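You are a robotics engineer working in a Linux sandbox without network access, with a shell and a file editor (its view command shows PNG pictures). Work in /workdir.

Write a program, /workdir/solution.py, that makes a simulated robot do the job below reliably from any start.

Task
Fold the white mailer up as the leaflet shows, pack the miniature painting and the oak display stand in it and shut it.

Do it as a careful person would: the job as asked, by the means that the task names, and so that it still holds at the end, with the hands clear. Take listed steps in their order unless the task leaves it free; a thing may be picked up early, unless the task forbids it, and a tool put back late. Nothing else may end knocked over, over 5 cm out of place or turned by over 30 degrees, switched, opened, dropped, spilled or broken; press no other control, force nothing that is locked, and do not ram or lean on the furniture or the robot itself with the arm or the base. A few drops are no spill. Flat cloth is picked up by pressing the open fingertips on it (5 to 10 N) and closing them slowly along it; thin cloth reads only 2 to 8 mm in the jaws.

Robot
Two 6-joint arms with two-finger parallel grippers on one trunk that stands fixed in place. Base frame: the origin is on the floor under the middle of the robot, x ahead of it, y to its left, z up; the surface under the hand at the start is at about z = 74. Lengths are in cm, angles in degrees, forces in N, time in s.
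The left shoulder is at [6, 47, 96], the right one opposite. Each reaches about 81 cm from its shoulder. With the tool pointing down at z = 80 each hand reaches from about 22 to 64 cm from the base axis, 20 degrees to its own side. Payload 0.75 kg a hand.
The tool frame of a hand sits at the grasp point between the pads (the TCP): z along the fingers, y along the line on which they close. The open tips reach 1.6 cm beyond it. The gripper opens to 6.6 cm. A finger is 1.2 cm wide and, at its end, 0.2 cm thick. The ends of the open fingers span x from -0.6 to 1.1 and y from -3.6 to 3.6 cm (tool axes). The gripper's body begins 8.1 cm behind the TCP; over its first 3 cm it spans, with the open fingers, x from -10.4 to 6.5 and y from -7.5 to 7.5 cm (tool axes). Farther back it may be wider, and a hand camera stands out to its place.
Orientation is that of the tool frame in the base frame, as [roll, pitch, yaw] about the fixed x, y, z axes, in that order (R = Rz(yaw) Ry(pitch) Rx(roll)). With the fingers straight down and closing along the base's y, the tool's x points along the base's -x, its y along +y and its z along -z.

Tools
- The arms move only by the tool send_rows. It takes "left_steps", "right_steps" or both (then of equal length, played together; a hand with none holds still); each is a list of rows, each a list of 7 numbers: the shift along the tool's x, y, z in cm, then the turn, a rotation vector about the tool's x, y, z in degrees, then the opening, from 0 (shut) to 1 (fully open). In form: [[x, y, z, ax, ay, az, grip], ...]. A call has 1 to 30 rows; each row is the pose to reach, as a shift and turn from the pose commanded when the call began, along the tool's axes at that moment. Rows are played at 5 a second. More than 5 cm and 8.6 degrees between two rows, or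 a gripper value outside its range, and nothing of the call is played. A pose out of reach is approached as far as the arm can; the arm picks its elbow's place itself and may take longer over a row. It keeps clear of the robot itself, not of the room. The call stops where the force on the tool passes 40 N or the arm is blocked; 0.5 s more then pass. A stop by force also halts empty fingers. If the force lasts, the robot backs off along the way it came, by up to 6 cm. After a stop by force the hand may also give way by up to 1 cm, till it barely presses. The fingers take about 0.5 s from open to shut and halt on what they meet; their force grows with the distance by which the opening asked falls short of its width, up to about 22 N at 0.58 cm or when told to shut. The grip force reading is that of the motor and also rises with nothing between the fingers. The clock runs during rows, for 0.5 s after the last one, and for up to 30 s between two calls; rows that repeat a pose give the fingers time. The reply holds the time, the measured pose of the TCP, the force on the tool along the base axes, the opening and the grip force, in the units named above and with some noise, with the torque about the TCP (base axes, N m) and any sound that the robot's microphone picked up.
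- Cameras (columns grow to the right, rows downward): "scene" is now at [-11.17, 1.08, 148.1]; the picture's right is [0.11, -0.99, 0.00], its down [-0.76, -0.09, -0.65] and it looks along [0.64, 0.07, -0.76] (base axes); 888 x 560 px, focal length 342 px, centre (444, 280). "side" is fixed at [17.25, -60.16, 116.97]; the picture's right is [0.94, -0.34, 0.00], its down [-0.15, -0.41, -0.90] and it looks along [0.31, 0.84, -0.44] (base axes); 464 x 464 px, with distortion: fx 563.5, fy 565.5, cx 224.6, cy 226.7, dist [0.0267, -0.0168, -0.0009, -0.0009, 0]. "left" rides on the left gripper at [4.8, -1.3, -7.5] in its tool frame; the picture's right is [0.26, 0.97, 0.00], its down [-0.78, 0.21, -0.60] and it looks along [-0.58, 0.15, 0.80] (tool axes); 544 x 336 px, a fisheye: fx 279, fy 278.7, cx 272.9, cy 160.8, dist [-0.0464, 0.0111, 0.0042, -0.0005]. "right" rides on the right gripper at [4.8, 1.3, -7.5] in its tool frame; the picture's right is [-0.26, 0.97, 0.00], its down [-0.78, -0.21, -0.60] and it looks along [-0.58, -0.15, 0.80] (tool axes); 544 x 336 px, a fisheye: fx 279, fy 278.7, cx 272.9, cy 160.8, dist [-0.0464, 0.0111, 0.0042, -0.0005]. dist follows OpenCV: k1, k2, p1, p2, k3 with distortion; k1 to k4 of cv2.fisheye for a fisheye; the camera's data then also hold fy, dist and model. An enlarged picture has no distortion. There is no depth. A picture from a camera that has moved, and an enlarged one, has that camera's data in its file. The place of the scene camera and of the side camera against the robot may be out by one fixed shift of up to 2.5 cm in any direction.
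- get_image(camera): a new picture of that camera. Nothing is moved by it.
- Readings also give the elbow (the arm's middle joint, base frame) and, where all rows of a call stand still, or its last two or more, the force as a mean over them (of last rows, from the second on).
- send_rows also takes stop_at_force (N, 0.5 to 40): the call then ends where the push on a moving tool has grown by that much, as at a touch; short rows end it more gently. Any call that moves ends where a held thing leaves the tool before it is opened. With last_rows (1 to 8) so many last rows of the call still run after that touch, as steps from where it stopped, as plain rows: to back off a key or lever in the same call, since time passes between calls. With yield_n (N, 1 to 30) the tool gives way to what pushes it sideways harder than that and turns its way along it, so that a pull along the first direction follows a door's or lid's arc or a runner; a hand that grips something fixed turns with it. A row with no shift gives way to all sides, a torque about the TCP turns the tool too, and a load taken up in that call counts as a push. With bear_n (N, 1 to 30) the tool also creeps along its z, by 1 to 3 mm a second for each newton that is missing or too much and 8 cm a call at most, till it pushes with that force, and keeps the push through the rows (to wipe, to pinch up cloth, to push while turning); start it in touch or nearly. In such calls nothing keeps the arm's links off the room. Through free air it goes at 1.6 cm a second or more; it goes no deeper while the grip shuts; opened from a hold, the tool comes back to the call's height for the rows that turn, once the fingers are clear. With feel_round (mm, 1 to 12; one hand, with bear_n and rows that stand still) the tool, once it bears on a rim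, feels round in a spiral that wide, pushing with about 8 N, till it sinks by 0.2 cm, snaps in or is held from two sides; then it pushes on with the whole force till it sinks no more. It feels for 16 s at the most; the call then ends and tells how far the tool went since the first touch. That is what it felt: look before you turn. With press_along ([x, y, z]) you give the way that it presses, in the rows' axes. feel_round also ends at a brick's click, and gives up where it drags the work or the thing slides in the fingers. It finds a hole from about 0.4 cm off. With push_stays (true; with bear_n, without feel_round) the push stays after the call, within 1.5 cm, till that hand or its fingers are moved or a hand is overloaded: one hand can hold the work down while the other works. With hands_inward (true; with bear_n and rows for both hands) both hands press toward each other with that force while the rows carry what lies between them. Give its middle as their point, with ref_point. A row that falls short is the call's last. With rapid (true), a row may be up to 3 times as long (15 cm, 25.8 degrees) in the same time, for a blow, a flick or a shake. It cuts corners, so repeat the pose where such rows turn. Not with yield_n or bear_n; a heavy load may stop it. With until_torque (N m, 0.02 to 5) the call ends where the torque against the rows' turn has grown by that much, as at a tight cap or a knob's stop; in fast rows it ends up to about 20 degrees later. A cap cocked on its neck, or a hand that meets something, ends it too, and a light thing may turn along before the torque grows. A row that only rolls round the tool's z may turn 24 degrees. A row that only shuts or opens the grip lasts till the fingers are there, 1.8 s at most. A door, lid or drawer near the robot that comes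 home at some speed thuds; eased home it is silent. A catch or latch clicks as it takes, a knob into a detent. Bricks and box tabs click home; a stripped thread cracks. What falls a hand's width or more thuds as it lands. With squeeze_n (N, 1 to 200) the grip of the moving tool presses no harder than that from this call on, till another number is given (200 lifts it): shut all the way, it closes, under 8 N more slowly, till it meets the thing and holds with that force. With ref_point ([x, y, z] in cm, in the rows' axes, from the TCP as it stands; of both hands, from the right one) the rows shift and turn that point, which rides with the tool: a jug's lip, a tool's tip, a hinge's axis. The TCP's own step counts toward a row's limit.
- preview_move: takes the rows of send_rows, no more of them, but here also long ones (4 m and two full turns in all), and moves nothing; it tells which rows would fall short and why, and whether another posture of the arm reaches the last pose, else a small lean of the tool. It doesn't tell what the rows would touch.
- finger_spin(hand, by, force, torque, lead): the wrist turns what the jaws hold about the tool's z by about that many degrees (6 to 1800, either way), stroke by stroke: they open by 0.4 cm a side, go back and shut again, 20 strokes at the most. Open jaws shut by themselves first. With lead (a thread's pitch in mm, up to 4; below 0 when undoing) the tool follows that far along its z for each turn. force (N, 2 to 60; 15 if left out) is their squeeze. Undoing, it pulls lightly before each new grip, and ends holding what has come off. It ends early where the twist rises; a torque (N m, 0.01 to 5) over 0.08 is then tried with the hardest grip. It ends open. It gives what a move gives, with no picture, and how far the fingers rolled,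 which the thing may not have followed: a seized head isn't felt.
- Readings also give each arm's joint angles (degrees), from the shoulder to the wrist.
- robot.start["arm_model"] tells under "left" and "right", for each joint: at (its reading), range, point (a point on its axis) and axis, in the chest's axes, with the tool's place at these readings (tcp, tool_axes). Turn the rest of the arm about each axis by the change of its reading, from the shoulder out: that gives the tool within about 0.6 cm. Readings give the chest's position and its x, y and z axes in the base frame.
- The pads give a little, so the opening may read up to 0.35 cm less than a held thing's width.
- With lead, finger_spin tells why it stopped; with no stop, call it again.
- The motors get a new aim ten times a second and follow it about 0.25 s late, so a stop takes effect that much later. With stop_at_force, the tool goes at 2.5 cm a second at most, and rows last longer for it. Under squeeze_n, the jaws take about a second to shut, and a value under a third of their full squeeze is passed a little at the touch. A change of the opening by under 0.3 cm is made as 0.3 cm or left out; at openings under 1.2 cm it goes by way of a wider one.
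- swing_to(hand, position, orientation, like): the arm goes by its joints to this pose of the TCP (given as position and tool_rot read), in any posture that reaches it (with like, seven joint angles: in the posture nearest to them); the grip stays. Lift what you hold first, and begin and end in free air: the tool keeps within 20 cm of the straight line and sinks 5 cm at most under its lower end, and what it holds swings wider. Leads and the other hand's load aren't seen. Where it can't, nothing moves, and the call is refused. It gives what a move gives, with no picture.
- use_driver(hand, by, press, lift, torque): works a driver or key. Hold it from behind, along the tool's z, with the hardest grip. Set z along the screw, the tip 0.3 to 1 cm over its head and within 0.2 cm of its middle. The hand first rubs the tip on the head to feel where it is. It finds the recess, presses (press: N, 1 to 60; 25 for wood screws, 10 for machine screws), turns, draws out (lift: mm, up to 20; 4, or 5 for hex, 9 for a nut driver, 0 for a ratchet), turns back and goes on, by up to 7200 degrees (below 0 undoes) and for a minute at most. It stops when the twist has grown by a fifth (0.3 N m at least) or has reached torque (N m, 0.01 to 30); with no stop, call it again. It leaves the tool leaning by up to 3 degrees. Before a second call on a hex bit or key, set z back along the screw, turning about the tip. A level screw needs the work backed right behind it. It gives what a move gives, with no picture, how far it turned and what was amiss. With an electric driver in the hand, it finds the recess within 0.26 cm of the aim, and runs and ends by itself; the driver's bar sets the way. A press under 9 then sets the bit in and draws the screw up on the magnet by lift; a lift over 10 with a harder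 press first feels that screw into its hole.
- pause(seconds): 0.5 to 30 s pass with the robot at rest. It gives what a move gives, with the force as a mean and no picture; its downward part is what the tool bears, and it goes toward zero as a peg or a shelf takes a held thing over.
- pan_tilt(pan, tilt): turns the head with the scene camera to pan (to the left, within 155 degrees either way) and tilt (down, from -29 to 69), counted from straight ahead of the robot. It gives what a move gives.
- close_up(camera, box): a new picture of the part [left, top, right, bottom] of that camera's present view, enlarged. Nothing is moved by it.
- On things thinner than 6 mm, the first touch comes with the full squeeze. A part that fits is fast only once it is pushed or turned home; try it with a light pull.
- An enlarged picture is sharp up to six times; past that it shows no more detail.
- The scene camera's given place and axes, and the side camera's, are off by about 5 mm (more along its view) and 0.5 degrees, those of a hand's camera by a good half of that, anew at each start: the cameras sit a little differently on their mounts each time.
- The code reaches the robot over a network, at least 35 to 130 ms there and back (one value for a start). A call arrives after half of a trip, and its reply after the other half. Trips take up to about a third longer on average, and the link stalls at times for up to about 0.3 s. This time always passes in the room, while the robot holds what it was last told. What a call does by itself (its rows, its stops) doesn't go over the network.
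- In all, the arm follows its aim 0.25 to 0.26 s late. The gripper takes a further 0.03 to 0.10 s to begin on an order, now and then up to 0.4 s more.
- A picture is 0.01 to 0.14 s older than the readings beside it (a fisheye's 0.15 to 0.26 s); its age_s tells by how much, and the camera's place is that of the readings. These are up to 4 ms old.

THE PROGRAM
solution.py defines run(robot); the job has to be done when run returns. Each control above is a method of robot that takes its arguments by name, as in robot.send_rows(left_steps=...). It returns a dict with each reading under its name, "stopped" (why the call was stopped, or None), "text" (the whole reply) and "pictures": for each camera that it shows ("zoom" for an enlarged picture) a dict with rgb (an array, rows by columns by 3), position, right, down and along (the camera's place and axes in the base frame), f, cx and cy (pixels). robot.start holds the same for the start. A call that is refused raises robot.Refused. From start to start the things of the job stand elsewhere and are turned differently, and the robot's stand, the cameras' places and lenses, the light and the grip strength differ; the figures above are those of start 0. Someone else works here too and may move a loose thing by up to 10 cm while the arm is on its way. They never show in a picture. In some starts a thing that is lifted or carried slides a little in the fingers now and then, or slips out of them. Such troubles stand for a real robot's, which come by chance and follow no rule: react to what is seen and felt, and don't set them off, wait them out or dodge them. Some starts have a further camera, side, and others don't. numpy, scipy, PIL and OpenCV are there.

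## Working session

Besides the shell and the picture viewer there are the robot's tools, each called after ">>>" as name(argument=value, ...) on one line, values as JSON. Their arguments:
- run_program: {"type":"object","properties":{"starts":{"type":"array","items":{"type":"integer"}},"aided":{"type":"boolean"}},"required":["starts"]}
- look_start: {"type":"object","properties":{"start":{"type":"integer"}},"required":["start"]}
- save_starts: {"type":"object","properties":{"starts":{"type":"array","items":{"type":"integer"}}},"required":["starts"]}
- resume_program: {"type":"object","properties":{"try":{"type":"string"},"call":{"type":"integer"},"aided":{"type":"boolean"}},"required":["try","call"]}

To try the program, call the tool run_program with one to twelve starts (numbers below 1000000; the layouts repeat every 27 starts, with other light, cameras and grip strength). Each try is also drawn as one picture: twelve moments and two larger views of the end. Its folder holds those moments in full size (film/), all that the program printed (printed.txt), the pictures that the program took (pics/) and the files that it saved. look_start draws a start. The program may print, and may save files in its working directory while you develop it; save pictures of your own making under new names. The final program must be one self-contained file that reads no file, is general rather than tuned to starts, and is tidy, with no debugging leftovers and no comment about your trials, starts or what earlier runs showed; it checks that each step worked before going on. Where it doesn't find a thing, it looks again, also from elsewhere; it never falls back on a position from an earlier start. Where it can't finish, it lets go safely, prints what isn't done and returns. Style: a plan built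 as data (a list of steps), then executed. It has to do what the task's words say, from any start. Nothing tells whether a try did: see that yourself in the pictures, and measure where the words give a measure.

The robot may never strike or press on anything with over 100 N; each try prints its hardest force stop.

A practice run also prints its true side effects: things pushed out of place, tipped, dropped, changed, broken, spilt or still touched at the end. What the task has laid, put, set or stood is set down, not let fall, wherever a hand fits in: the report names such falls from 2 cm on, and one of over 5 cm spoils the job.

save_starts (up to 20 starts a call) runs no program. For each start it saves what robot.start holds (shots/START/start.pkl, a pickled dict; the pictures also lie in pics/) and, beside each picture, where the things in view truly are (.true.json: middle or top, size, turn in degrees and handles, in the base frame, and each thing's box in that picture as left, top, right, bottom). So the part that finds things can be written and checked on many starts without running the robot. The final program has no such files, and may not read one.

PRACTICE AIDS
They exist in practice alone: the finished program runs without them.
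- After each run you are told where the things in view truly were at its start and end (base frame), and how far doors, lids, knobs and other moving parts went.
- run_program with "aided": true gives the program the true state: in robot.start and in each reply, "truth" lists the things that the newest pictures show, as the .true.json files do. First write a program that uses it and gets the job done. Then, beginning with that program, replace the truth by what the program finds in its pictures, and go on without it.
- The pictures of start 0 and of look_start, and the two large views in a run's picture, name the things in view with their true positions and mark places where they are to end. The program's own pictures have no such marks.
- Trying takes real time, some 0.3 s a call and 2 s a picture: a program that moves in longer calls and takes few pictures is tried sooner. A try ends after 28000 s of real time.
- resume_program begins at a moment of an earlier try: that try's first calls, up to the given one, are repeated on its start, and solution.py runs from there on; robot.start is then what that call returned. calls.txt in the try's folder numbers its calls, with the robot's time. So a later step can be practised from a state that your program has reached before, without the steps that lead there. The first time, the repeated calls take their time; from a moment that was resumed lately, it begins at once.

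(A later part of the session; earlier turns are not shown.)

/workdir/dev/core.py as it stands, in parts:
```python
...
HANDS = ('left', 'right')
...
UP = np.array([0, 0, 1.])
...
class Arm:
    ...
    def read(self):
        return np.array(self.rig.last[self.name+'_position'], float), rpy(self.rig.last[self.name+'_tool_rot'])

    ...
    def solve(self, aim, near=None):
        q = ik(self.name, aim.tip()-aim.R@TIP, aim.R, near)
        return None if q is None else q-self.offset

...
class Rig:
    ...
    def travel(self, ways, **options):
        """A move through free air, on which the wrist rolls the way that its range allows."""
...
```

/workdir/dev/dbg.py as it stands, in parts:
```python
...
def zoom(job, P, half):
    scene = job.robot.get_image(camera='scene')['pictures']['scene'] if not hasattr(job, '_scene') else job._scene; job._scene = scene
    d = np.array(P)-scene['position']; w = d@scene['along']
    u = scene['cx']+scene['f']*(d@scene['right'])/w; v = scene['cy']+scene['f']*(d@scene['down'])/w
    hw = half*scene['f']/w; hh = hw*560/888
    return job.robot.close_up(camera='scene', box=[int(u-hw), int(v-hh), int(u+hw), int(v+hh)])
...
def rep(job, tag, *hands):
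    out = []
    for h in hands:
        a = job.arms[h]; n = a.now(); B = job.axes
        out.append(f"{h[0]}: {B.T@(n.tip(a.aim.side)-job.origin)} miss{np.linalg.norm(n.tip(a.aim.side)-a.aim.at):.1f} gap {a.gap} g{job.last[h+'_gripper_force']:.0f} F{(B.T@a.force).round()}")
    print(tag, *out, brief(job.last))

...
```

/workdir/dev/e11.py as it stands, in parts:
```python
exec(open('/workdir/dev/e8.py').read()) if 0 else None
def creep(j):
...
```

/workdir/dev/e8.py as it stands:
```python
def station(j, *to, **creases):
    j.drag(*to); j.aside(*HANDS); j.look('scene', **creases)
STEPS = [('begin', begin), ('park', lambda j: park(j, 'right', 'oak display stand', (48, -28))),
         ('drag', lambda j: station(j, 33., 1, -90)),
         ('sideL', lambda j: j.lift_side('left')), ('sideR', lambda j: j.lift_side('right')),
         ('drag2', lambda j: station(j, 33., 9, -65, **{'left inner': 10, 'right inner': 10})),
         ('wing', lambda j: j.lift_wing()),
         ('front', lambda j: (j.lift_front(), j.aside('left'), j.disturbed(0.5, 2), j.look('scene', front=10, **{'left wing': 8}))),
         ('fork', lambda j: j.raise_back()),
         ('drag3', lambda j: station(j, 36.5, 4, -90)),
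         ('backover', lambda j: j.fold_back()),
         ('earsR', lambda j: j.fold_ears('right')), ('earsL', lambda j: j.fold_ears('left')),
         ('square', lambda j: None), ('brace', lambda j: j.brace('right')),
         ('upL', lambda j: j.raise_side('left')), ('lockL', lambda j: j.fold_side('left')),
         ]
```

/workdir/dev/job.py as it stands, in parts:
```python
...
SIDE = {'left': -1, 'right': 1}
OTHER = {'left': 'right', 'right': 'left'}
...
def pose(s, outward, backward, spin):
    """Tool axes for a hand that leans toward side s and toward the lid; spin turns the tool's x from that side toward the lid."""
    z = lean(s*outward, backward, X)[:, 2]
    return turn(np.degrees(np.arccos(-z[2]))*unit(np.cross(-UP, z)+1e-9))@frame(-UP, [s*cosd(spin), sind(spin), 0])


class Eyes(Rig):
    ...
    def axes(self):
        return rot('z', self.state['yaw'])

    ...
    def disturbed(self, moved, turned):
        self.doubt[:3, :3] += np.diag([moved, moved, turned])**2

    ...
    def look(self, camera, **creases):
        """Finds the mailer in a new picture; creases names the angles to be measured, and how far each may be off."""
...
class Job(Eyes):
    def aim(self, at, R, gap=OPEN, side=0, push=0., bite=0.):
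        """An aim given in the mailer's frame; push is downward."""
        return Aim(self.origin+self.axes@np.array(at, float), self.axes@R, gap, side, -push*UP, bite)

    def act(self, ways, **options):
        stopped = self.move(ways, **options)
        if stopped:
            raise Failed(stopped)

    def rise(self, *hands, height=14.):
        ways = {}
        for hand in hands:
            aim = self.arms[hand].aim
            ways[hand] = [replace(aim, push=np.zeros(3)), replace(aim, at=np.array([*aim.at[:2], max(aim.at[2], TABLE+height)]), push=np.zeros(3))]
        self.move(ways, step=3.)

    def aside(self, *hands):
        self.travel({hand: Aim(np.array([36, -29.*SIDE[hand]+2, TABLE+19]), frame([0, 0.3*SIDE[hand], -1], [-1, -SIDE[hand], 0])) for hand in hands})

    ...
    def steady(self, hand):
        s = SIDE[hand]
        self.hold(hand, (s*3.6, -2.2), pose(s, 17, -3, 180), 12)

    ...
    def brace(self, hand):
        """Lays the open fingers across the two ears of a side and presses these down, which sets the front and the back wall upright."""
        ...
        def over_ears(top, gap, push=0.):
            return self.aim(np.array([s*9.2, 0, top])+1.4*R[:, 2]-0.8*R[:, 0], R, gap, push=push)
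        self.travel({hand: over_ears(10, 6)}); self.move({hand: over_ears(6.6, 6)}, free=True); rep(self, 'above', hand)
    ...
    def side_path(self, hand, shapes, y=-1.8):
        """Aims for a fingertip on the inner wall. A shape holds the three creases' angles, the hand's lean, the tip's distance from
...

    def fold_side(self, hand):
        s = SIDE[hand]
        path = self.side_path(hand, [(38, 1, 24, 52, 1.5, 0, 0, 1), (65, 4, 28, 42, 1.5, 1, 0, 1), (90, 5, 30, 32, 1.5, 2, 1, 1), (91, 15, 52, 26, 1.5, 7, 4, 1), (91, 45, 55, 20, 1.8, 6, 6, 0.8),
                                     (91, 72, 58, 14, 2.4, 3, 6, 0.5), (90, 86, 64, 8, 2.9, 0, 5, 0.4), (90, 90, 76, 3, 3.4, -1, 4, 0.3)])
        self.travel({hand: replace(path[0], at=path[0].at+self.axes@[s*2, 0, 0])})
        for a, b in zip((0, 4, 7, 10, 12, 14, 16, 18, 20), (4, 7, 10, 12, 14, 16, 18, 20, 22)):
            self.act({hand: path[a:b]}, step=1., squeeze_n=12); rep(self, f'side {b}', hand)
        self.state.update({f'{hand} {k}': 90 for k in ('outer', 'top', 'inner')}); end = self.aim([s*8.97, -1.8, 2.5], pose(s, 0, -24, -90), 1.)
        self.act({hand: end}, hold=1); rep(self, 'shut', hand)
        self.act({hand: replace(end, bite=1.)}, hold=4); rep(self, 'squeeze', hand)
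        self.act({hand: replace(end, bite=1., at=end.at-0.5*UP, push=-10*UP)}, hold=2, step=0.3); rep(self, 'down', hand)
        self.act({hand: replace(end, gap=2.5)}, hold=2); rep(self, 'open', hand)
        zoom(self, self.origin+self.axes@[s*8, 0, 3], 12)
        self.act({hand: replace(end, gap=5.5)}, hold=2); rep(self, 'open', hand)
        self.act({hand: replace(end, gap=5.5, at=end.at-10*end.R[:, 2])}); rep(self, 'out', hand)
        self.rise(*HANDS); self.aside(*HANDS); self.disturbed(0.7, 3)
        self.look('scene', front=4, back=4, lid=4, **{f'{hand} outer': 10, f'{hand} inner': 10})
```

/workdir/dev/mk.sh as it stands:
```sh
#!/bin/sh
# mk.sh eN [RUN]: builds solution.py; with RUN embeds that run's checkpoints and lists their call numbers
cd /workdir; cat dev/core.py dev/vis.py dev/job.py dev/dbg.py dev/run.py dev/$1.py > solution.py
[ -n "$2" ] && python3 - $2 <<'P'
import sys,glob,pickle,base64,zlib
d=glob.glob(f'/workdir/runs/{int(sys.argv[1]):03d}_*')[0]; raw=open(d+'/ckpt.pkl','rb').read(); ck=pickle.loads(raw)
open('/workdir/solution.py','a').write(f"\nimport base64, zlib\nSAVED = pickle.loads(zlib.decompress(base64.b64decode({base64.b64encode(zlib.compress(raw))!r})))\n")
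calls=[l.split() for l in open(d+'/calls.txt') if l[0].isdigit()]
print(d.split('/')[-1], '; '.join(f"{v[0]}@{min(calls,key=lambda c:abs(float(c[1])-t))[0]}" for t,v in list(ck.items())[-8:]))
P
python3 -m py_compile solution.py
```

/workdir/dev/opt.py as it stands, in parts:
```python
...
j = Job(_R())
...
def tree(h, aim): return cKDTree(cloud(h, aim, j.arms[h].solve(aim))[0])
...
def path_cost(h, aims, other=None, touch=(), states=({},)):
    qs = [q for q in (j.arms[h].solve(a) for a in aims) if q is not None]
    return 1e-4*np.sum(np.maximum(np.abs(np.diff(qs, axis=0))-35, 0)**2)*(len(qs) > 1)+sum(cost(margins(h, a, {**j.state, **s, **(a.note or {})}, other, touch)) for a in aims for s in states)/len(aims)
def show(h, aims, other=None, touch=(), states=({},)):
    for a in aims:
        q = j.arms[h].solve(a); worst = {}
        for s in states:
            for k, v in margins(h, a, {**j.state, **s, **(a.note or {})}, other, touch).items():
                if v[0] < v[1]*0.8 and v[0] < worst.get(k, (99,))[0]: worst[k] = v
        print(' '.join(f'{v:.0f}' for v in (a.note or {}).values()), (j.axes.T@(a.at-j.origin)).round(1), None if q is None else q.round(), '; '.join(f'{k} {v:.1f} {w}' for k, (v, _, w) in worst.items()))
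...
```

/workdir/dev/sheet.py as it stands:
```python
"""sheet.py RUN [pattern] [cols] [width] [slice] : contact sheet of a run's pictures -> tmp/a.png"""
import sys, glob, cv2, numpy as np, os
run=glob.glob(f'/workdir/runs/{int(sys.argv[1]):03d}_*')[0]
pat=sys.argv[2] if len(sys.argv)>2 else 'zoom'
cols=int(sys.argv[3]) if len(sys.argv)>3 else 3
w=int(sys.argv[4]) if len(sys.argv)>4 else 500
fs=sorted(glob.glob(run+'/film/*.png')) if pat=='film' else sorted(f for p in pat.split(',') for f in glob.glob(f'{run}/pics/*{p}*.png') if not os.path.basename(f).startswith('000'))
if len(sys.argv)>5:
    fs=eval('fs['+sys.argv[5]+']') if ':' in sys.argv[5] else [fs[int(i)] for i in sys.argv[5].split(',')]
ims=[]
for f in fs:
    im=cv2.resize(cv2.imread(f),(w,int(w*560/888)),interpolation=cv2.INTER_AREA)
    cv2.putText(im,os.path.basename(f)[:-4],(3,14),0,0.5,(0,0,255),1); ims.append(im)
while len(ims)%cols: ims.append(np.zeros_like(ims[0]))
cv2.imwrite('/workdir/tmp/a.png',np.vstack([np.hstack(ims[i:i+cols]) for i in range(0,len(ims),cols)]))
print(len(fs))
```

View /workdir/runs/043_start4/film.png

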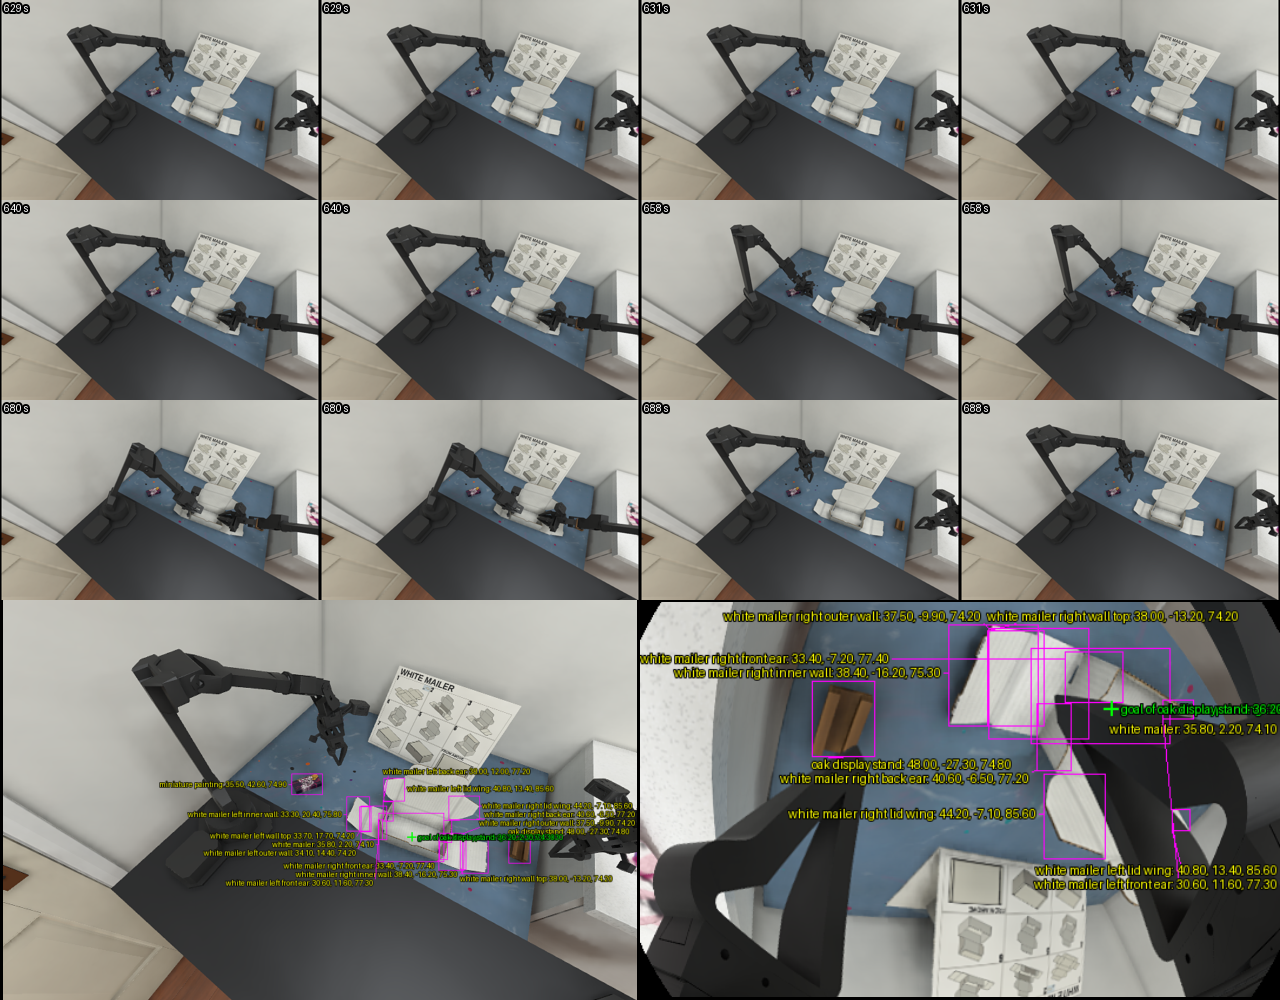

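```bash
cd /workdir && cat runs/042_start4/printed.txt | cut -c1-260 && echo ------- && cat runs/043_start4/printed.txt | cut -c1-260; ls pics start0/pics
```

```text
resumed after square 630.5 630.5
== clamp
clamp r: [ 3.36 -5.65  2.16] miss0.4 gap 0.2 g23 F[ 14. -10.  18.] box 36.9,4.1,-86 LbE=81 LfE=82 RbE=84 RfE=89 Rin=23 b=80 f=89
in l: [-6.72  6.28  9.81] miss0.2 gap 5.45 g0 F[-6. -9.  6.] box 36.9,4.1,-86 LbE=81 LfE=82 LlidW=14 RbE=84 RfE=89 b=80 f=90
pinch l: [-6.73  6.51  9.71] miss0.1 gap 0.74 g1 F[-3. -8.  4.] box 36.9,4.1,-86 LbE=81 LfE=82 LlidW=12 RbE=84 RfE=89 b=83 f=90
over l: [-6.76  4.79  9.88] miss0.2 gap 0.2 g26 F[ 8. 13. -6.] box 36.9,4.1,-86 tilt1 LbE=81 LfE=82 LlidW=6 RbE=84 RfE=89 b=92 f=90 lid=3
out l: [-14.39   6.64  14.29] miss0.4 gap 5.47 g0 F[ 6. 12. -8.] box 36.9,4.2,-85 LbE=81 LfE=82 Lin=22 LlidW=14 RbE=84 RfE=89 Rin=23 b=83 f=90 lid=1
   box 36.9,4.2,-85 LbE=81 LfE=82 Lin=22 LlidW=14 RbE=84 RfE=89 Rin=23 b=83 f=90 lid=1
== upL
up 0 l: [-19.34  -1.38   3.83] miss0.1 gap 0.0 g16 F[-4.  1. -8.] box 36.9,4.2,-85 LbE=81 LfE=82 Lin=39 LlidW=14 Lout=3 Ltop=7 RbE=84 RfE=89 b=83 f=90
up 3 l: [-15.99  -1.36   7.35] miss0.1 gap 0.0 g17 F[-4.  1. -7.] box 36.9,4.2,-86 LbE=81 LfE=82 Lin=49 LlidW=14 Lout=21 Ltop=12 RbE=84 RfE=89 b=83 f=90
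up 6 l: [-11.73  -1.36   9.61] miss0.2 gap 0.0 g17 F[-10.  -6.   4.] box 36.9,4.2,-86 LbE=81 LfE=86 Lin=50 LlidW=14 Lout=50 Ltop=12 RbE=84 RfE=89 b=83 f=89
up 9 l: [-6.46 -1.28  9.85] miss0.3 gap 0.0 g17 F[-10.  -6.   4.] box 36.9,4.2,-86 LbE=88 LfE=89 Lin=44 LlidW=14 Lout=85 Ltop=9 RbE=84 RfE=89 b=80 f=90 lid=1
off l: [-21.08  -1.61   7.61] miss0.3 gap 0.0 g17 F[ 6.  8. -7.] box 36.9,4.2,-86 LbE=81 LfE=85 Lin=25 LlidW=14 Lout=39 Ltop=1 RbE=84 RfE=89 b=80 f=90
   box 36.9,4.2,-86 LbE=81 LfE=85 Lin=25 LlidW=14 Lout=39 Ltop=1 RbE=84 RfE=89 b=80 f=90
== lockL
side 4 l: [-12.15  -1.34   7.65] miss0.2 gap 2.97 g0 F[-3. -1. -9.] box 36.9,4.2,-86 LbE=83 LfE=88 Lin=25 LlidW=14 Lout=64 Ltop=1 RbE=84 RfE=89 b=80 f=90
side 7 l: [-8.49 -1.36  7.99] miss0.3 gap 4.13 g0 F[-9. -5.  5.] box 36.9,4.2,-86 LbE=90 LfE=90 Lin=28 LlidW=14 Lout=90 Ltop=4 RbE=84 RfE=89 b=79 f=90
side 10 l: [-7.37 -1.31  7.5 ] miss0.4 gap 4.12 g0 F[-12.  -6.   6.] box 36.9,4.2,-86 LbE=90 LfE=90 Lin=50 LlidW=14 Lout=90 Ltop=20 RbE=84 RfE=89 b=79 f=90
side 12 l: [-6.69 -1.4   6.82] miss0.4 gap 4.13 g0 F[-11.  -5.   6.] box 36.9,4.2,-86 LbE=92 LfE=90 Lin=51 LlidW=14 Lout=90 Ltop=41 RbE=84 RfE=89 b=79 f=90
side 14 l: [-6.18 -1.56  5.78] miss0.5 gap 4.16 g0 F[-10.  -5.   6.] box 36.9,4.2,-86 LbE=94 LfE=90 Lin=52 LlidW=14 Lout=90 Ltop=62 RbE=84 RfE=89 b=79 f=90
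side 16 l: [-6.31 -1.56  4.65] miss0.3 gap 3.63 g1 F[-9. -5.  6.] box 36.9,4.2,-86 LbE=91 LfE=89 Lin=65 LlidW=14 Lout=88 Ltop=69 RbE=84 RfE=89 b=80 f=90
side 18 l: [-6.49 -1.51  3.81] miss0.4 gap 3.25 g1 F[-9. -6.  6.] box 36.9,4.2,-86 LbE=89 LfE=89 Lin=80 LlidW=14 Lout=88 Ltop=67 RbE=84 RfE=89 b=80 f=90
side 20 l: [-6.91 -1.49  3.01] miss0.3 gap 3.0 g1 F[-8. -6.  5.] box 36.9,4.2,-86 LbE=89 LfE=89 Lin=94 LlidW=14 Lout=89 Ltop=65 RbE=84 RfE=89 b=80 f=90
side 22 l: [-7.32 -1.45  2.54] miss0.3 gap 3.02 g2 F[-7. -4.  7.] box 36.9,4.2,-86 LbE=89 LfE=90 Lin=102 LlidW=14 Lout=89 Ltop=64 RbE=84 RfE=89 b=80 f=90
shut l: [-8.42 -1.41  2.28] miss0.7 gap 1.69 g1 F[-8. -5.  5.] box 36.9,4.2,-86 LbE=90 LfE=90 Lin=107 LlidW=14 Lout=89 Ltop=63 RbE=84 RfE=89 b=80 f=90
squeeze l: [-8.67 -1.4   2.18] miss0.4 gap 0.84 g16 F[7. 1. 8.] box 36.9,4.2,-86 LbE=90 LfE=90 Lin=116 LlidW=14 Lout=90 Ltop=64 RbE=84 RfE=89 b=82 f=90
down l: [-8.68 -1.35  1.6 ] miss0.4 gap 0.87 g12 F[-5. -4. 18.] box 36.9,4.2,-86 LbE=90 LfE=90 Lin=116 LlidW=14 Lout=90 Ltop=64 RbE=84 RfE=89 b=82 f=90
open l: [-9.19 -1.4   1.58] miss0.4 gap 2.51 g0 F[ 11.   5. -10.] box 36.9,4.2,-86 LbE=90 LfE=90 Lin=116 LlidW=14 Lout=90 Ltop=61 RbE=84 RfE=89 b=82 f=90
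open l: [-9.1  -1.31  1.71] miss0.3 gap 5.52 g1 F[-1. -0. -6.] box 36.9,4.2,-86 LbE=89 LfE=89 Lin=103 LlidW=14 Lout=89 Ltop=56 RbE=84 RfE=89 b=82 f=90
look scene [ 0.01 -0.09  0.   -0.    0.   -0.06] [ 37.15   4.72 -85.74] front=90~3 back=85~2 lid=-0~3 left outer=90~10 left inner=90~10 6/290
FAILED the mailer is not where it was
-------
resumed after square 630.5 630.5
== brace
above r: [ 7.5  -0.18  6.71] miss0.5 gap 5.98 g0 F[  7. -12.   6.] box 36.8,4.1,-86 LbE=81 LfE=82 RbE=85 RfE=89 Rin=23 b=83 f=73 lid=1
on r: [ 7.36 -0.01  5.92] miss0.3 gap 5.92 g0 F[  8. -10.  16.] box 36.8,4.1,-86 LbE=81 LfE=82 RbE=88 RfE=92 Rin=23 b=83 f=75 lid=1
shut r: [7.39 0.13 5.08] miss0.3 gap 2.27 g0 F[ 10. -10.  21.] box 36.7,4.0,-86 LbE=81 LfE=82 RbE=87 RfE=87 Rin=23 b=87 f=92
braced r: [7.44 0.13 5.08] miss0.2 gap 2.25 g0 F[-9. 12.  6.] box 36.7,4.0,-86 LbE=81 LfE=82 RbE=86 RfE=87 Rin=23 b=87 f=92
   box 36.7,4.0,-86 LbE=81 LfE=82 RbE=86 RfE=87 Rin=23 b=87 f=92
== upL
up 0 l: [-19.4   -1.73   3.91] miss0.1 gap 0.0 g5 F[-4. -2. -9.] box 36.7,4.0,-86 tilt1 Lin=37 Lout=3 Ltop=6 RbE=86 RfE=86 Rin=23 b=87 f=92
up 3 l: [-16.05  -1.72   7.32] miss0.1 gap 0.0 g5 F[-2.  3. -7.] box 36.7,3.9,-86 tilt2 LbE=81 LfE=83 Lin=54 Lout=13 Ltop=13 RbE=85 RfE=88 Rout=2 b=85 f=92
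up 6 l: [-11.5   -1.75   9.53] miss0.1 gap 0.0 g4 F[-9. -8.  4.] box 36.6,3.9,-86 tilt2 LbE=81 LfE=82 Lin=34 LlidW=14 Ltop=-2 RbE=85 RfE=87 Rout=2 f=92
up 9 l: [-6.29 -1.68  9.59] miss0.1 gap 0.0 g5 F[-10.  -9.   4.] box 36.6,3.9,-86 tilt2 LbE=81 LfE=82 LlidW=14 RbE=84 RfE=87 Rin=23 Rout=2 b=85 f=92
off l: [-21.28  -1.94   7.39] miss0.2 gap 0.0 g4 F[ 5.  9. -8.] box 36.6,3.9,-86 tilt2 Lin=34 Ltop=-1 RbE=84 RfE=87 Rin=23 Rout=2 b=85 f=92
   box 36.6,3.9,-86 tilt2 Lin=34 Ltop=-1 RbE=84 RfE=87 Rin=23 Rout=2 b=85 f=92
== lockL
side 4 l: [-12.07  -1.57   7.88] miss0.3 gap 3.0 g0 F[-5. -3. -5.] box 37.4,1.4,-85 LbE=81 LfE=82 Lin=66 Ltop=5 RbE=85 RfE=117 RlidW=4 b=86 f=92
side 7 l: [-8.41 -1.53  8.  ] miss0.4 gap 4.17 g0 F[-4. -2.  4.] box 36.5,1.8,-84 LbE=81 LfE=82 Lin=35 LlidW=14 RbE=85 RfE=118 RlidW=2 b=85 f=92
side 10 l: [-7.34 -1.99  7.2 ] miss0.5 gap 4.17 g0 F[-8. -5.  6.] box 36.5,1.8,-84 LbE=81 LfE=82 Lin=35 LlidW=14 RbE=85 RfE=118 RlidW=2 b=85 f=92
side 12 l: [-6.84 -2.13  6.3 ] miss0.7 gap 4.17 g0 F[-10.  -7.   3.] box 36.5,1.8,-84 LbE=81 LfE=82 Lin=35 LlidW=14 RbE=85 RfE=118 RlidW=2 b=85 f=92
side 14 l: [-6.49 -2.1   5.28] miss0.8 gap 4.17 g0 F[-11.  -6.   2.] box 36.5,1.8,-84 LbE=81 LfE=82 Lin=35 LlidW=14 RbE=85 RfE=118 RlidW=2 b=85 f=92
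side 16 l: [-6.43 -1.82  4.56] miss0.4 gap 3.63 g2 F[-8. -3.  7.] box 36.5,1.8,-84 LbE=81 LfE=82 Lin=35 LlidW=14 RbE=85 RfE=118 RlidW=2 b=85 f=92
side 18 l: [-6.75 -1.74  3.85] miss0.3 gap 3.15 g2 F[-7. -3.  7.] box 36.4,1.8,-84 LbE=81 LfE=76 Lin=35 LlidW=14 RbE=85 RfE=118 RlidW=2 b=83 f=92
side 20 l: [-7.34 -1.56  2.88] miss0.6 gap 2.73 g0 F[-7. -2.  5.] box 36.3,1.9,-84 LbE=81 LfE=62 Lin=35 LlidW=14 RbE=85 RfE=117 RlidW=2 b=83 f=93
side 22 l: [-7.96 -1.61  2.27] miss0.7 gap 2.16 g0 F[-11.  -4.   4.] box 36.3,1.9,-84 LbE=81 LfE=48 Lin=35 RbE=85 RfE=117 RlidW=2 b=83 f=93
shut l: [-9.04 -1.58  2.44] miss0.2 gap 0.99 g0 F[-12.  -4.   3.] box 36.1,1.9,-83 LbE=81 LfE=52 Lin=35 LlidW=14 RbE=84 RfE=117 RlidW=2 b=83 f=92
squeeze l: [-8.91 -1.54  2.53] miss0.3 gap 0.17 g14 F[15.  8. -6.] box 35.7,2.2,-82 LbE=80 LfE=62 Lin=35 LlidW=14 RbE=79 RfE=116 RlidW=1 b=84 f=92
down l: [-8.84 -1.35  2.44] miss0.6 gap 0.13 g13 F[-10.  -6.  26.] box 35.7,2.2,-82 LbE=80 LfE=63 Lin=35 LlidW=14 RbE=79 RfE=116 RlidW=1 b=84 f=93
open l: [-9.31 -1.74  2.1 ] miss0.5 gap 2.52 g0 F[11.  7. -8.] box 35.8,2.2,-82 LbE=81 LfE=63 Lin=35 LlidW=14 RbE=79 RfE=116 RlidW=1 b=85 f=93
open l: [-9.11 -1.69  2.18] miss0.4 gap 5.52 g0 F[-0. -0. -6.] box 35.8,2.2,-82 LbE=81 LfE=64 Lin=35 LlidW=14 RbE=79 RfE=116 RlidW=1 b=85 f=93
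out l: [-9.   -5.63 11.48] miss0.3 gap 5.52 g0 F[-2.  0. -9.] box 35.8,2.2,-82 LbE=81 LfE=64 LlidW=14 RbE=79 RfE=116 Rin=23 RlidW=1 b=85 f=93
look scene [ 0.18  0.21 -0.   -0.    0.   -0.82] [ 36.84   3.64 -85.48] front=92~3 back=91~1 lid=-1~2 left outer=90~10 left inner=90~10 42/288
FAILED the mailer is not where it was
pics:

start0/pics:
000_left.json
000_left.png
000_right.json
000_right.png
000_scene.json
000_scene.png
000_side.json
000_side.png
```

```bash
cd /workdir && python3 - <<'P'
import re
s=open('dev/job.py').read()
i=s.index("    def fold_side(self, hand):")
s=s[:i]+'''    def fold_side(self, hand):
        s = SIDE[hand]; other = OTHER[hand]
        path = self.side_path(hand, [(38, 1, 24, 52, 1.5, 0, 0, 1), (65, 4, 28, 42, 1.5, 1, 0, 1), (90, 5, 30, 32, 1.5, 2, 1, 1), (91, 15, 52, 26, 1.5, 7, 4, 1), (91, 45, 55, 20, 1.8, 6, 6, 0.8),
                                     (91, 72, 58, 14, 2.4, 3, 6, 0.5), (90, 86, 64, 8, 2.9, 0, 5, 0.4), (90, 90, 76, 3, 3.4, -1, 4, 0.3)])
        self.travel({hand: replace(path[0], at=path[0].at+self.axes@[s*2, 0, 0])})
        for a, b in zip((0, 4, 7, 10), (4, 7, 10, 13)):
            self.act({hand: path[a:b]}, step=1., squeeze_n=12); rep(self, f'side {b}', hand)
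        self.rise(other, height=10); rep(self, 'alone', hand); self.brace(other); rep(self, 'both', hand)
        for a, b in zip((13, 15, 17, 19), (15, 17, 19, 22)):
            self.act({hand: path[a:b]}, step=1., squeeze_n=12); rep(self, f'side {b}', hand)
        self.state.update({f'{hand} {k}': 90 for k in ('outer', 'top', 'inner')}); end = self.aim([s*8.97, -1.8, 2.5], pose(s, 0, -24, -90), 1.)
        self.act({hand: end}, hold=1); rep(self, 'shut', hand)
        self.act({hand: replace(end, bite=1.)}, hold=4, squeeze_n=22); rep(self, 'squeeze', hand)
        self.act({hand: replace(end, bite=1., at=end.at-0.5*UP, push=-10*UP)}, hold=2, step=0.3); rep(self, 'down', hand)
        self.act({hand: replace(end, gap=2.5)}, hold=2); rep(self, 'open', hand)
        zoom(self, self.origin+self.axes@[s*8, 0, 3], 12)
        self.act({hand: replace(end, gap=5.5)}, hold=2); rep(self, 'open', hand)
        self.act({hand: replace(end, gap=5.5, at=end.at-10*end.R[:, 2])}); rep(self, 'out', hand)
        self.rise(*HANDS); self.aside(*HANDS); self.disturbed(0.7, 3)
        self.look('scene', front=4, back=4, lid=4, **{f'{hand} outer': 10, f'{hand} inner': 10})
'''
s=s.replace("return self.aim(np.array([s*9.2, 0, top])+1.4*R[:, 2]-0.8*R[:, 0], R, gap, push=push)","return self.aim(np.array([s*9.2, 0, top])+1.4*R[:, 2]-0.8*R[:, 0], R, gap, push=push)")
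open('dev/job.py','w').write(s)
e=open('dev/e8.py').read()
e=e.replace("('brace', lambda j: j.brace('right'))","('steady', lambda j: j.steady('right'))")
open('dev/e8.py','w').write(e)
P
sh dev/mk.sh e8 39 && python3 dev/mock.py 4 steady 2>&1 | cut -c1-900
```

```text
039_start4 wing@97; front@124; fork@148; drag3@159; backover@176; earsR@196; earsL@217; square@227
steady t=550: 
upL t=565: 
lockL t=601: l left_front_ear fcard -0.1 finger@-9,-2,3; l left_outer fcard -0.1 finger@-9,-2,2; l left_top fcard -0.1 finger@-9,-2,3; l left_inner fcard -0.1 finger@-9,-2,2; r right_front_ear fcard -0.1 finger@8,0,5; r right_wing card 0.9 rail@8,0,5
```

>>> run_program(starts=[4], aided=true)

```text
start 4: the program ran to its end; ended at 688 s after 270 calls; force stops 0; side effects: none; picture: runs/044_start4/film.png
truly, at the start (base frame, cm): white mailer middle [36.2, 12.9, 74.1], turned -126.0 degrees; miniature painting middle [35.5, 42.6, 74.9], turned -35.0 degrees; white mailer inside top [36.5, 12.7, 74.3], turned -126.0 degrees; oak display stand middle [43.8, -13.6, 74.8], turned -30.0 degrees; white mailer right wall top middle [27.1, 0.2, 74.1], turned to 0.0 degrees (shut 90.0, open 0.0); white mailer right outer wall middle [29.0, 2.9, 74.1], turned to -0.0 degrees (shut 90.0, open 0.0); white mailer right inner wall middle [25.2, -2.4, 74.1], turned to 0.0 degrees (shut 90.0, open 0.0); white mailer right back ear middle [36.4, -1.4, 74.1], turned to 0.0 degrees (shut 90.0, open 0.0); white mailer right front ear middle [22.6, 8.5, 74.1], turned to -0.0 degrees (shut 90.0, open 0.0); white mailer right lid wing middle [44.1, -5.5, 74.1], turned to 0.0 degrees (shut 90.0, open 0.0); white mailer back wall middle [43.2, 7.9, 74.1], turned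 to -0.0 degrees (shut 90.0, open 0.0); white mailer front wall middle [29.2, 17.9, 74.1], turned to 0.0 degrees (shut 90.0, open 0.0); white mailer lid middle [50.1, 3.0, 74.1], turned to -0.0 degrees (shut 90.0, open 0.0); white mailer left front ear middle [36.0, 27.2, 74.1], turned to -0.0 degrees (shut 90.0, open 0.0); white mailer left inner wall middle [47.2, 28.2, 74.1], turned to 0.0 degrees (shut 90.0, open 0.0); white mailer left wall top middle [45.3, 25.6, 74.1], turned to 0.0 degrees (shut 90.0, open 0.0)
truly, at the end (base frame, cm): white mailer middle [35.7, 3.8, 74.1], turned -89.0 degrees; miniature painting middle [35.5, 42.6, 74.9], turned -35.0 degrees; white mailer inside top [36.1, 3.9, 74.3], turned -89.0 degrees; oak display stand middle [47.9, -27.4, 74.8], turned 1.0 degrees; white mailer left lid wing middle [42.3, 14.3, 85.6], turned to 11.8 degrees (shut 90.0, open 0.0); white mailer left wall top middle [35.4, 16.6, 79.3], turned to 30.6 degrees (shut 90.0, open 0.0); white mailer left inner wall middle [35.5, 14.0, 80.9], turned to 69.8 degrees (shut 90.0, open 0.0); white mailer right inner wall middle [36.0, -14.7, 75.3], turned to 22.7 degrees (shut 90.0, open 0.0); white mailer right lid wing middle [43.1, -6.4, 85.5], turned to 0.2 degrees (shut 90.0, open 0.0); white mailer left outer wall middle [35.5, 14.9, 76.6], turned to 54.9 degrees (shut 90.0, open 0.0); white mailer left back ear middle [39.1, 13.3, 77.3], turned to 81.8 degrees (shut 90.0, open 0.0); white mailer left front ear middle [31.8, 13.0, 77.4], turned to 84.1 degrees (shut 90.0, open 0.0); white mailer right wall top middle [36.0, -11.7, 74.2], turned to 0.1 degrees (shut 90.0, open 0.0); white mailer right outer wall middle [35.9, -8.4, 74.2], turned to 0.0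 degrees (shut 90.0, open 0.0); white mailer right front ear middle [32.2, -5.4, 77.4], turned to 84.8 degrees (shut 90.0, open 0.0); white mailer right back ear middle [39.4, -5.3, 77.3], turned to 84.2 degrees (shut 90.0, open 0.0)
truly, parts that move: white mailer right wall top turns from 90 (shut) to 0 (open) degrees: 0 at the start, -0.2 to 0.9 on the way, 0.1 at the end; white mailer right outer wall turns from 90 (shut) to 0 (open) degrees: -0 at the start, -0.1 to 1.3 on the way, 0 at the end; white mailer right inner wall turns from 90 (shut) to 0 (open) degrees: 0 at the start, 0 to 52 on the way, 22.7 at the end; white mailer right back ear turns from 90 (shut) to 0 (open) degrees: 0 at the start, -1.2 to 140.8 on the way, 84.2 at the end; white mailer right front ear turns from 90 (shut) to 0 (open) degrees: -0 at the start, -2.5 to 142.3 on the way, 84.8 at the end; white mailer right lid wing turns from 90 (shut) to 0 (open) degrees: 0 at the start, 0 to 0.2 on the way, 0.2 at the end; white mailer back wall turns from 90 (shut) to 0 (open) degrees: -0 at the start, -0 to 140.7 on the way, 82.5 at the end; white mailer front wall turns from 90 (shut) to 0 (open) degrees: 0 at the start, 0 to 135.7 on the way, 80.8 at the end
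-8. -2.  6.] box 35.6,4.0,-89 LbE=108 LfE=109 Lin=52 LlidW=12 Lout=96 Ltop=27 RbE=84 RfE=85 b=70 f=71
above r: [7.69 0.48 6.99] miss0.5 gap 6.03 g0 F[ 8. -9.  6.] box 35.6,3.9,-89 LbE=107 LfE=108 Lin=52 LlidW=12 Lout=96 Ltop=28 RbE=84 RfE=85 f=71
on r: [7.63 0.34 6.01] miss0.2 gap 5.99 g0 F[  8. -10.  16.] box 35.6,3.9,-89 LbE=107 LfE=108 Lin=51 LlidW=12 Lout=96 Ltop=29 RbE=86 RfE=85 b=70
shut r: [7.53 0.27 5.16] miss0.2 gap 2.16 g0 F[  7. -10.  18.] box 35.6,3.8,-89 LbE=103 LfE=95 Lin=51 LlidW=12 Lout=91 Ltop=36 RbE=90 RfE=85 b=84
braced r: [7.4  0.28 5.13] miss0.3 gap 2.09 g0 F[ 10. -12.  25.] box 35.6,3.8,-89 LbE=102 LfE=94 Lin=51 LlidW=12 Lout=91 Ltop=36 RbE=92 RfE=86 b=85
both l: [-6.11 -1.83  6.94] miss0.9 gap 4.14 g0 F[-5. -1.  6.] box 35.6,3.8,-89 LbE=102 LfE=94 Lin=51 LlidW=12 Lout=91 Ltop=36 RbE=92 RfE=86 b=85
side 15 l: [-5.97 -1.94  5.78] miss0.7 gap 3.86 g0 F[-10.  -3.   6.] box 35.6,3.8,-89 LbE=90 LfE=95 Lin=57 LlidW=12 Lout=90 Ltop=57 RbE=92 RfE=86 b=85
side 17 l: [-6.05 -1.95  4.67] miss0.6 gap 3.33 g1 F[-8. -4.  7.] box 35.6,3.8,-89 LbE=89 LfE=90 Lin=76 LlidW=12 Lout=88 Ltop=60 RbE=92 RfE=87 f=78
side 19 l: [-6.32 -1.85  3.91] miss0.7 gap 2.98 g1 F[-9. -5.  6.] box 35.6,3.8,-89 LbE=89 LfE=89 Lin=92 Lout=88 Ltop=56 RbE=92 RfE=87 b=85 f=78
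side 22 l: [-6.64 -1.76  3.4 ] miss1.1 gap 2.24 g4 F[-6. -4. 11.] box 35.6,3.8,-89 LbE=89 LfE=89 Lin=104 Lout=89 Ltop=53 RbE=93 RfE=87 b=86 f=78
shut l: [-7.89 -1.75  3.24] miss1.3 gap 1.88 g12 F[-4. -4.  7.] box 35.6,3.8,-89 LbE=89 LfE=89 Lin=110 Lout=89 Ltop=52 RbE=93 RfE=86 b=86 f=78
squeeze l: [-8.29 -1.72  3.08] miss0.9 gap 0.95 g18 F[-2. -2.  6.] box 35.6,3.8,-89 LbE=90 LfE=90 Lin=123 Lout=90 Ltop=54 RbE=93 RfE=86 b=86 f=79
down l: [-8.31 -1.68  2.9 ] miss1.1 gap 0.85 g21 F[-10.  -8.  26.] box 35.6,3.8,-89 LbE=90 LfE=90 Lin=122 Lout=90 Ltop=57 RbE=93 RfE=86 b=86 f=80
open l: [-8.84 -2.02  1.81] miss0.7 gap 2.58 g1 F[12.  6. -8.] box 35.6,3.8,-89 LbE=90 LfE=90 Lin=122 Lout=90 Ltop=53 RbE=94 RfE=86 b=87 f=81
open l: [-8.62 -1.82  2.84] miss0.5 gap 5.5 g0 F[-1. -0. -9.] box 35.6,3.8,-89 LbE=89 LfE=89 Lin=105 Lout=88 Ltop=46 RbE=94 RfE=86 b=87 f=81
out l: [-8.74 -5.67 11.86] miss0.4 gap 5.47 g0 F[-1.  1. -9.] box 35.6,3.8,-89 LfE=84 Lin=70 Ltop=31 RbE=94 RfE=86 Rin=23 b=87 f=81
look scene [ 0.06 -0.01 -0.01  0.    0.01 -0.21] [ 36.     3.95 -88.93] front=92~3 back=90~1 lid=-2~2 left outer=90~10 left inner=90~10 81/291
   box 35.7,3.8,-89 LbE=82 LfE=84 Lin=70 LlidW=12 Lout=55 Ltop=31 RbE=84 RfE=85 Rin=23
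```

```bash
cd /workdir && grep -n "==\|^   box" runs/044_start4/printed.txt | cut -c1-200; sed -n '/== steady/,$p' runs/044_start4/printed.txt | head -16 | cut -c1-220; python3 dev/sheet.py 44 zoom 2 640 -2:
```

```text
1:== begin
11:   box 36.2,12.9,-126 
12:== park
13:   box 36.2,12.9,-126 
14:== drag
16:   box 32.5,2.5,-95 
17:== sideL
23:   box 32.5,2.4,-95 Lin=22
24:== sideR
30:   box 32.7,2.6,-96 Lin=22 Rin=23
31:== drag2
33:   box 32.8,9.0,-69 Lin=22 Rin=23
34:== wing
40:   box 32.9,8.9,-70 Lin=22 LlidW=14 Rin=23
41:== front
58:   box 32.9,8.8,-70 LfE=-1 Lin=22 LlidW=14 RfE=-1 Rin=23
59:== fork
71:   box 33.2,8.4,-73 LfE=-1 Lin=22 LlidW=16 Rin=23 b=58
72:== drag3
74:   box 35.8,4.3,-89 LfE=-1 Lin=22 LlidW=16 RfE=-1 Rin=23
75:== backover
84:   box 35.7,4.4,-89 LbE=-1 LfE=-1 Lin=22 LlidW=12 RbE=-1 RfE=-1 Rin=23
85:== earsR
95:   box 35.8,4.3,-89 LbE=-1 LfE=-1 Lin=22 LlidW=12 RbE=84 RfE=85 Rin=23
96:== earsL
106:   box 35.7,4.1,-89 LbE=80 LfE=84 Lin=22 LlidW=12 RbE=84 RfE=85 Rin=23
107:== square
108:   box 35.7,4.1,-89 LbE=80 LfE=84 Lin=22 LlidW=12 RbE=84 RfE=85 Rin=23
109:== steady
110:   box 35.7,4.1,-89 LbE=80 LfE=84 RbE=84 RfE=85 Rin=23 b=72 f=72
111:== upL
117:   box 35.7,4.1,-89 LbE=80 LfE=84 Lin=25 Lout=40 Ltop=1 RbE=84 RfE=85 Rin=23 b=72 f=72
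118:== lockL
140:   box 35.7,3.8,-89 LbE=82 LfE=84 Lin=70 LlidW=12 Lout=55 Ltop=31 RbE=84 RfE=85 Rin=23
== steady
   box 35.7,4.1,-89 LbE=80 LfE=84 RbE=84 RfE=85 Rin=23 b=72 f=72
== upL
up 0 l: [-19.24  -2.     3.93] miss0.2 gap 0.0 g5 F[-3.  1. -8.] box 35.7,4.1,-89 LbE=80 LfE=84 Lin=39 Lout=3 Ltop=7 RbE=84 RfE=85 Rin=23 b=72 f=72
up 3 l: [-15.87  -1.9    7.34] miss0.1 gap 0.0 g5 F[-3. -2. -9.] box 35.7,4.1,-89 LbE=80 LfE=84 Lin=50 LlidW=12 Lout=20 Ltop=12 RbE=84 RfE=85 b=72 f=72
up 6 l: [-11.34  -1.61   9.87] miss0.4 gap 0.0 g5 F[-10.  -8.   4.] box 35.7,4.1,-89 LbE=80 LfE=84 Lin=48 LlidW=12 Lout=52 Ltop=11 RbE=84 RfE=85 b=72 f=72
up 9 l: [-6.22 -1.66 10.06] miss0.5 gap 0.0 g5 F[-9. -7.  4.] box 35.7,4.1,-89 LbE=88 LfE=88 Lin=42 LlidW=12 Lout=85 Ltop=9 RbE=84 RfE=85 b=72 f=72
off l: [-20.71  -1.98   7.51] miss0.5 gap 0.0 g5 F[ 6. 10. -9.] box 35.7,4.1,-89 LbE=80 LfE=84 Lin=25 Lout=40 Ltop=1 RbE=84 RfE=85 Rin=23 b=72 f=72
   box 35.7,4.1,-89 LbE=80 LfE=84 Lin=25 Lout=40 Ltop=1 RbE=84 RfE=85 Rin=23 b=72 f=72
== lockL
side 4 l: [-12.03  -1.85   7.6 ] miss0.1 gap 3.0 g0 F[-3.  0. -9.] box 35.7,4.1,-89 LbE=80 LfE=84 Lin=25 LlidW=12 Lout=64 Ltop=1 RbE=84 RfE=85 b=72 f=72
side 7 l: [-8.47 -1.58  8.38] miss0.4 gap 4.13 g0 F[-10.  -7.   3.] box 35.7,4.1,-89 LbE=89 LfE=89 Lin=26 LlidW=12 Lout=90 Ltop=2 RbE=84 RfE=85 b=72 f=72
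side 10 l: [-7.18 -1.6   7.98] miss0.7 gap 4.12 g0 F[-11.  -5.   6.] box 35.7,4.1,-89 LbE=106 LfE=107 Lin=37 LlidW=12 Lout=95 Ltop=8 RbE=84 RfE=85 b=72 f=72
side 13 l: [-6.36 -1.6   7.05] miss0.8 gap 4.14 g0 F[-10.  -4.   6.] box 35.7,4.1,-89 LbE=109 LfE=111 Lin=52 LlidW=12 Lout=96 Ltop=26 RbE=84 RfE=85 b=71 f=72
alone l: [-6.18 -1.75  7.03] miss0.9 gap 4.16 g0 F[-8. -2.  6.] box 35.6,4.0,-89 LbE=108 LfE=109 Lin=52 LlidW=12 Lout=96 Ltop=27 RbE=84 RfE=85 b=70 f=71
above r: [7.69 0.48 6.99] miss0.5 gap 6.03 g0 F[ 8. -9.  6.] box 35.6,3.9,-89 LbE=107 LfE=108 Lin=52 LlidW=12 Lout=96 Ltop=28 RbE=84 RfE=85 f=71
2
```

View /workdir/tmp/a.png

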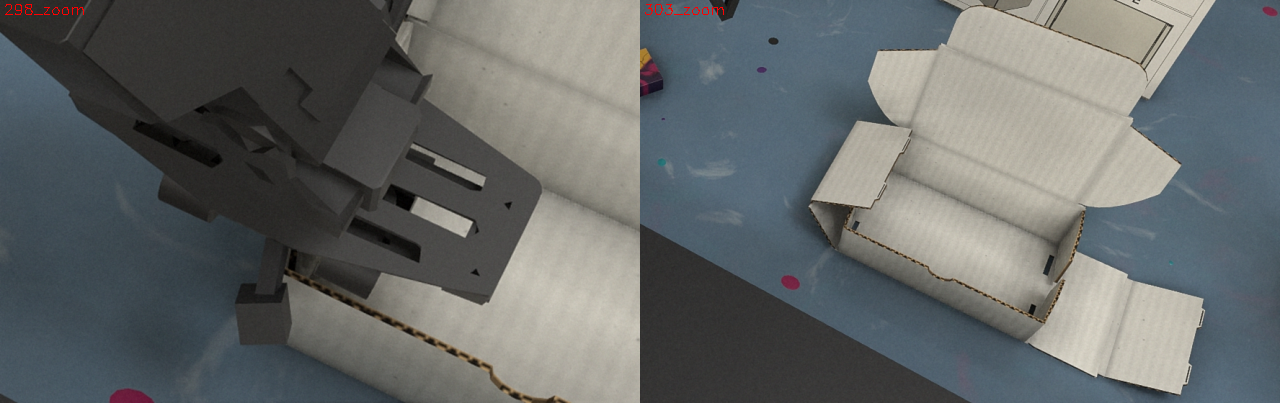

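```bash
cd /workdir
cat > tmp/t4.py <<'E'
exec(open('/workdir/dev/opt.py').read())
j.state=dict(x=36.5,y=4,yaw=-90,front=90,back=80,**{f'{h} {e} ear':86 for h in HANDS for e in('front','back')},**{'left outer':90,'left top':64,'left inner':116,'right inner':22,'left wing':12})
L=j.aim([-8.97,-1.8,2.5],pose(-1,0,-24,-90),0.9); T=tree('left',L)
print(j.arms['left'].solve(L))
for spin in (-90,90):
  for out in (0,8):
    for back in (-15,-25,-35,-45):
        R=pose(1,out,back,spin)
        aims=[j.aim([9.2,2.2,8.5],R,4.),j.aim([9.2,2.2,3.4],R,4.),j.aim([9.,1.3,2.4],R,0.3)]
        print(spin,out,back, round(path_cost('right',aims,T,('right back ear','right front ear')),2)); 
        if path_cost('right',aims,T,('right back ear','right front ear'))<0.6: show('right',aims,T,('right back ear','right front ear'))
E
python3 tmp/t4.py
```

```text
[ 59.28  29.61 109.74 -38.63  34.06  90.47]
-90 0 -15 2.97
-90 0 -25 0.0
 [9.2 2.2 8.5] [ 60.  35.  85. -28.  51.  77.] 
 [9.2 2.2 3.4] [ 60.  40.  86. -31.  45.  81.] 
 [9.  1.3 2.4] [ 61.  41.  87. -32.  44.  83.] 
-90 0 -35 0.0
 [9.2 2.2 8.5] [ 64.  34.  90. -44.  48.  92.] 
 [9.2 2.2 3.4] [ 64.  40.  91. -49.  43.  99.] 
 [9.  1.3 2.4] [ 65.  41.  91. -50.  43. 101.] 
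-90 0 -45 0.05
 [9.2 2.2 8.5] [ 67.  35.  94. -60.  49. 108.] 
 [9.2 2.2 3.4] [ 67.  42.  94. -66.  46. 116.] right front ear 1.2 cam
 [9.  1.3 2.4] [ 68.  43.  94. -66.  46. 118.] right front ear 1.1 rail
-90 8 -15 1.25
-90 8 -25 0.0
 [9.2 2.2 8.5] [ 58.  31.  92. -27.  40.  77.] 
 [9.2 2.2 3.4] [ 58.  37.  93. -31.  34.  82.] 
 [9.  1.3 2.4] [ 60.  38.  94. -33.  33.  85.] 
-90 8 -35 0.0
 [9.2 2.2 8.5] [ 62.  31.  96. -47.  38.  97.] 
 [9.2 2.2 3.4] [ 62.  37.  97. -54.  34. 106.] 
 [9.  1.3 2.4] [ 63.  38.  98. -56.  34. 109.] 
-90 8 -45 0.03
 [9.2 2.2 8.5] [ 66.  33. 100. -66.  41. 116.] 
 [9.2 2.2 3.4] [ 66.  39.  99. -73.  39. 125.] 
 [9.  1.3 2.4] [ 67.  41. 100. -74.  39. 128.] right front ear 1.2 rail
90 0 -15 0.0
 [9.2 2.2 8.5] [  57.   37.   80.  -15.   57. -115.] 
 [9.2 2.2 3.4] [  57.   42.   81.  -16.   50. -113.] 
 [9.  1.3 2.4] [  58.   42.   82.  -17.   49. -111.] 
90 0 -25 0.0
 [9.2 2.2 8.5] [  61.   35.   86.  -29.   50. -102.] 
 [9.2 2.2 3.4] [ 61.  40.  87. -32.  45. -98.] 
 [9.  1.3 2.4] [ 62.  41.  88. -33.  44. -96.] 
90 0 -35 0.0
 [9.2 2.2 8.5] [ 64.  34.  91. -45.  47. -87.] 
 [9.2 2.2 3.4] [ 64.  40.  91. -49.  43. -80.] 
 [9.  1.3 2.4] [ 65.  41.  92. -50.  43. -77.] 
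90 0 -45 0.52
 [9.2 2.2 8.5] [ 68.  36.  95. -61.  49. -70.] 
 [9.2 2.2 3.4] [ 68.  42.  94. -66.  46. -63.] right front ear 1.1 rail
 [9.  1.3 2.4] [ 69.  43.  95. -67.  46. -60.] front 1.2 rail; front/f -0.0 finger; right front ear 0.8 rail
90 8 -15 0.0
 [9.2 2.2 8.5] [  55.   33.   87.  -11.   46. -118.] 
 [9.2 2.2 3.4] [  55.   38.   89.  -12.   39. -116.] 
 [9.  1.3 2.4] [  56.   39.   90.  -13.   37. -114.] 
90 8 -25 0.0
 [9.2 2.2 8.5] [  59.   31.   93.  -28.   40. -102.] 
 [9.2 2.2 3.4] [ 59.  37.  94. -32.  34. -96.] 
 [9.  1.3 2.4] [ 60.  38.  95. -34.  33. -93.] 
90 8 -35 0.0
 [9.2 2.2 8.5] [ 63.  31.  97. -48.  38. -82.] 
 [9.2 2.2 3.4] [ 63.  38.  98. -55.  34. -73.] 
 [9.  1.3 2.4] [ 64.  39.  98. -57.  33. -70.] 
90 8 -45 0.49
 [9.2 2.2 8.5] [ 66.  33. 100. -67.  41. -63.] 
 [9.2 2.2 3.4] [ 66.  40. 100. -74.  39. -53.] right front ear 1.1 rail
 [9.  1.3 2.4] [ 68.  41. 100. -75.  39. -51.] front 1.1 rail; front/f -0.0 finger; right front ear 0.9 rail
```

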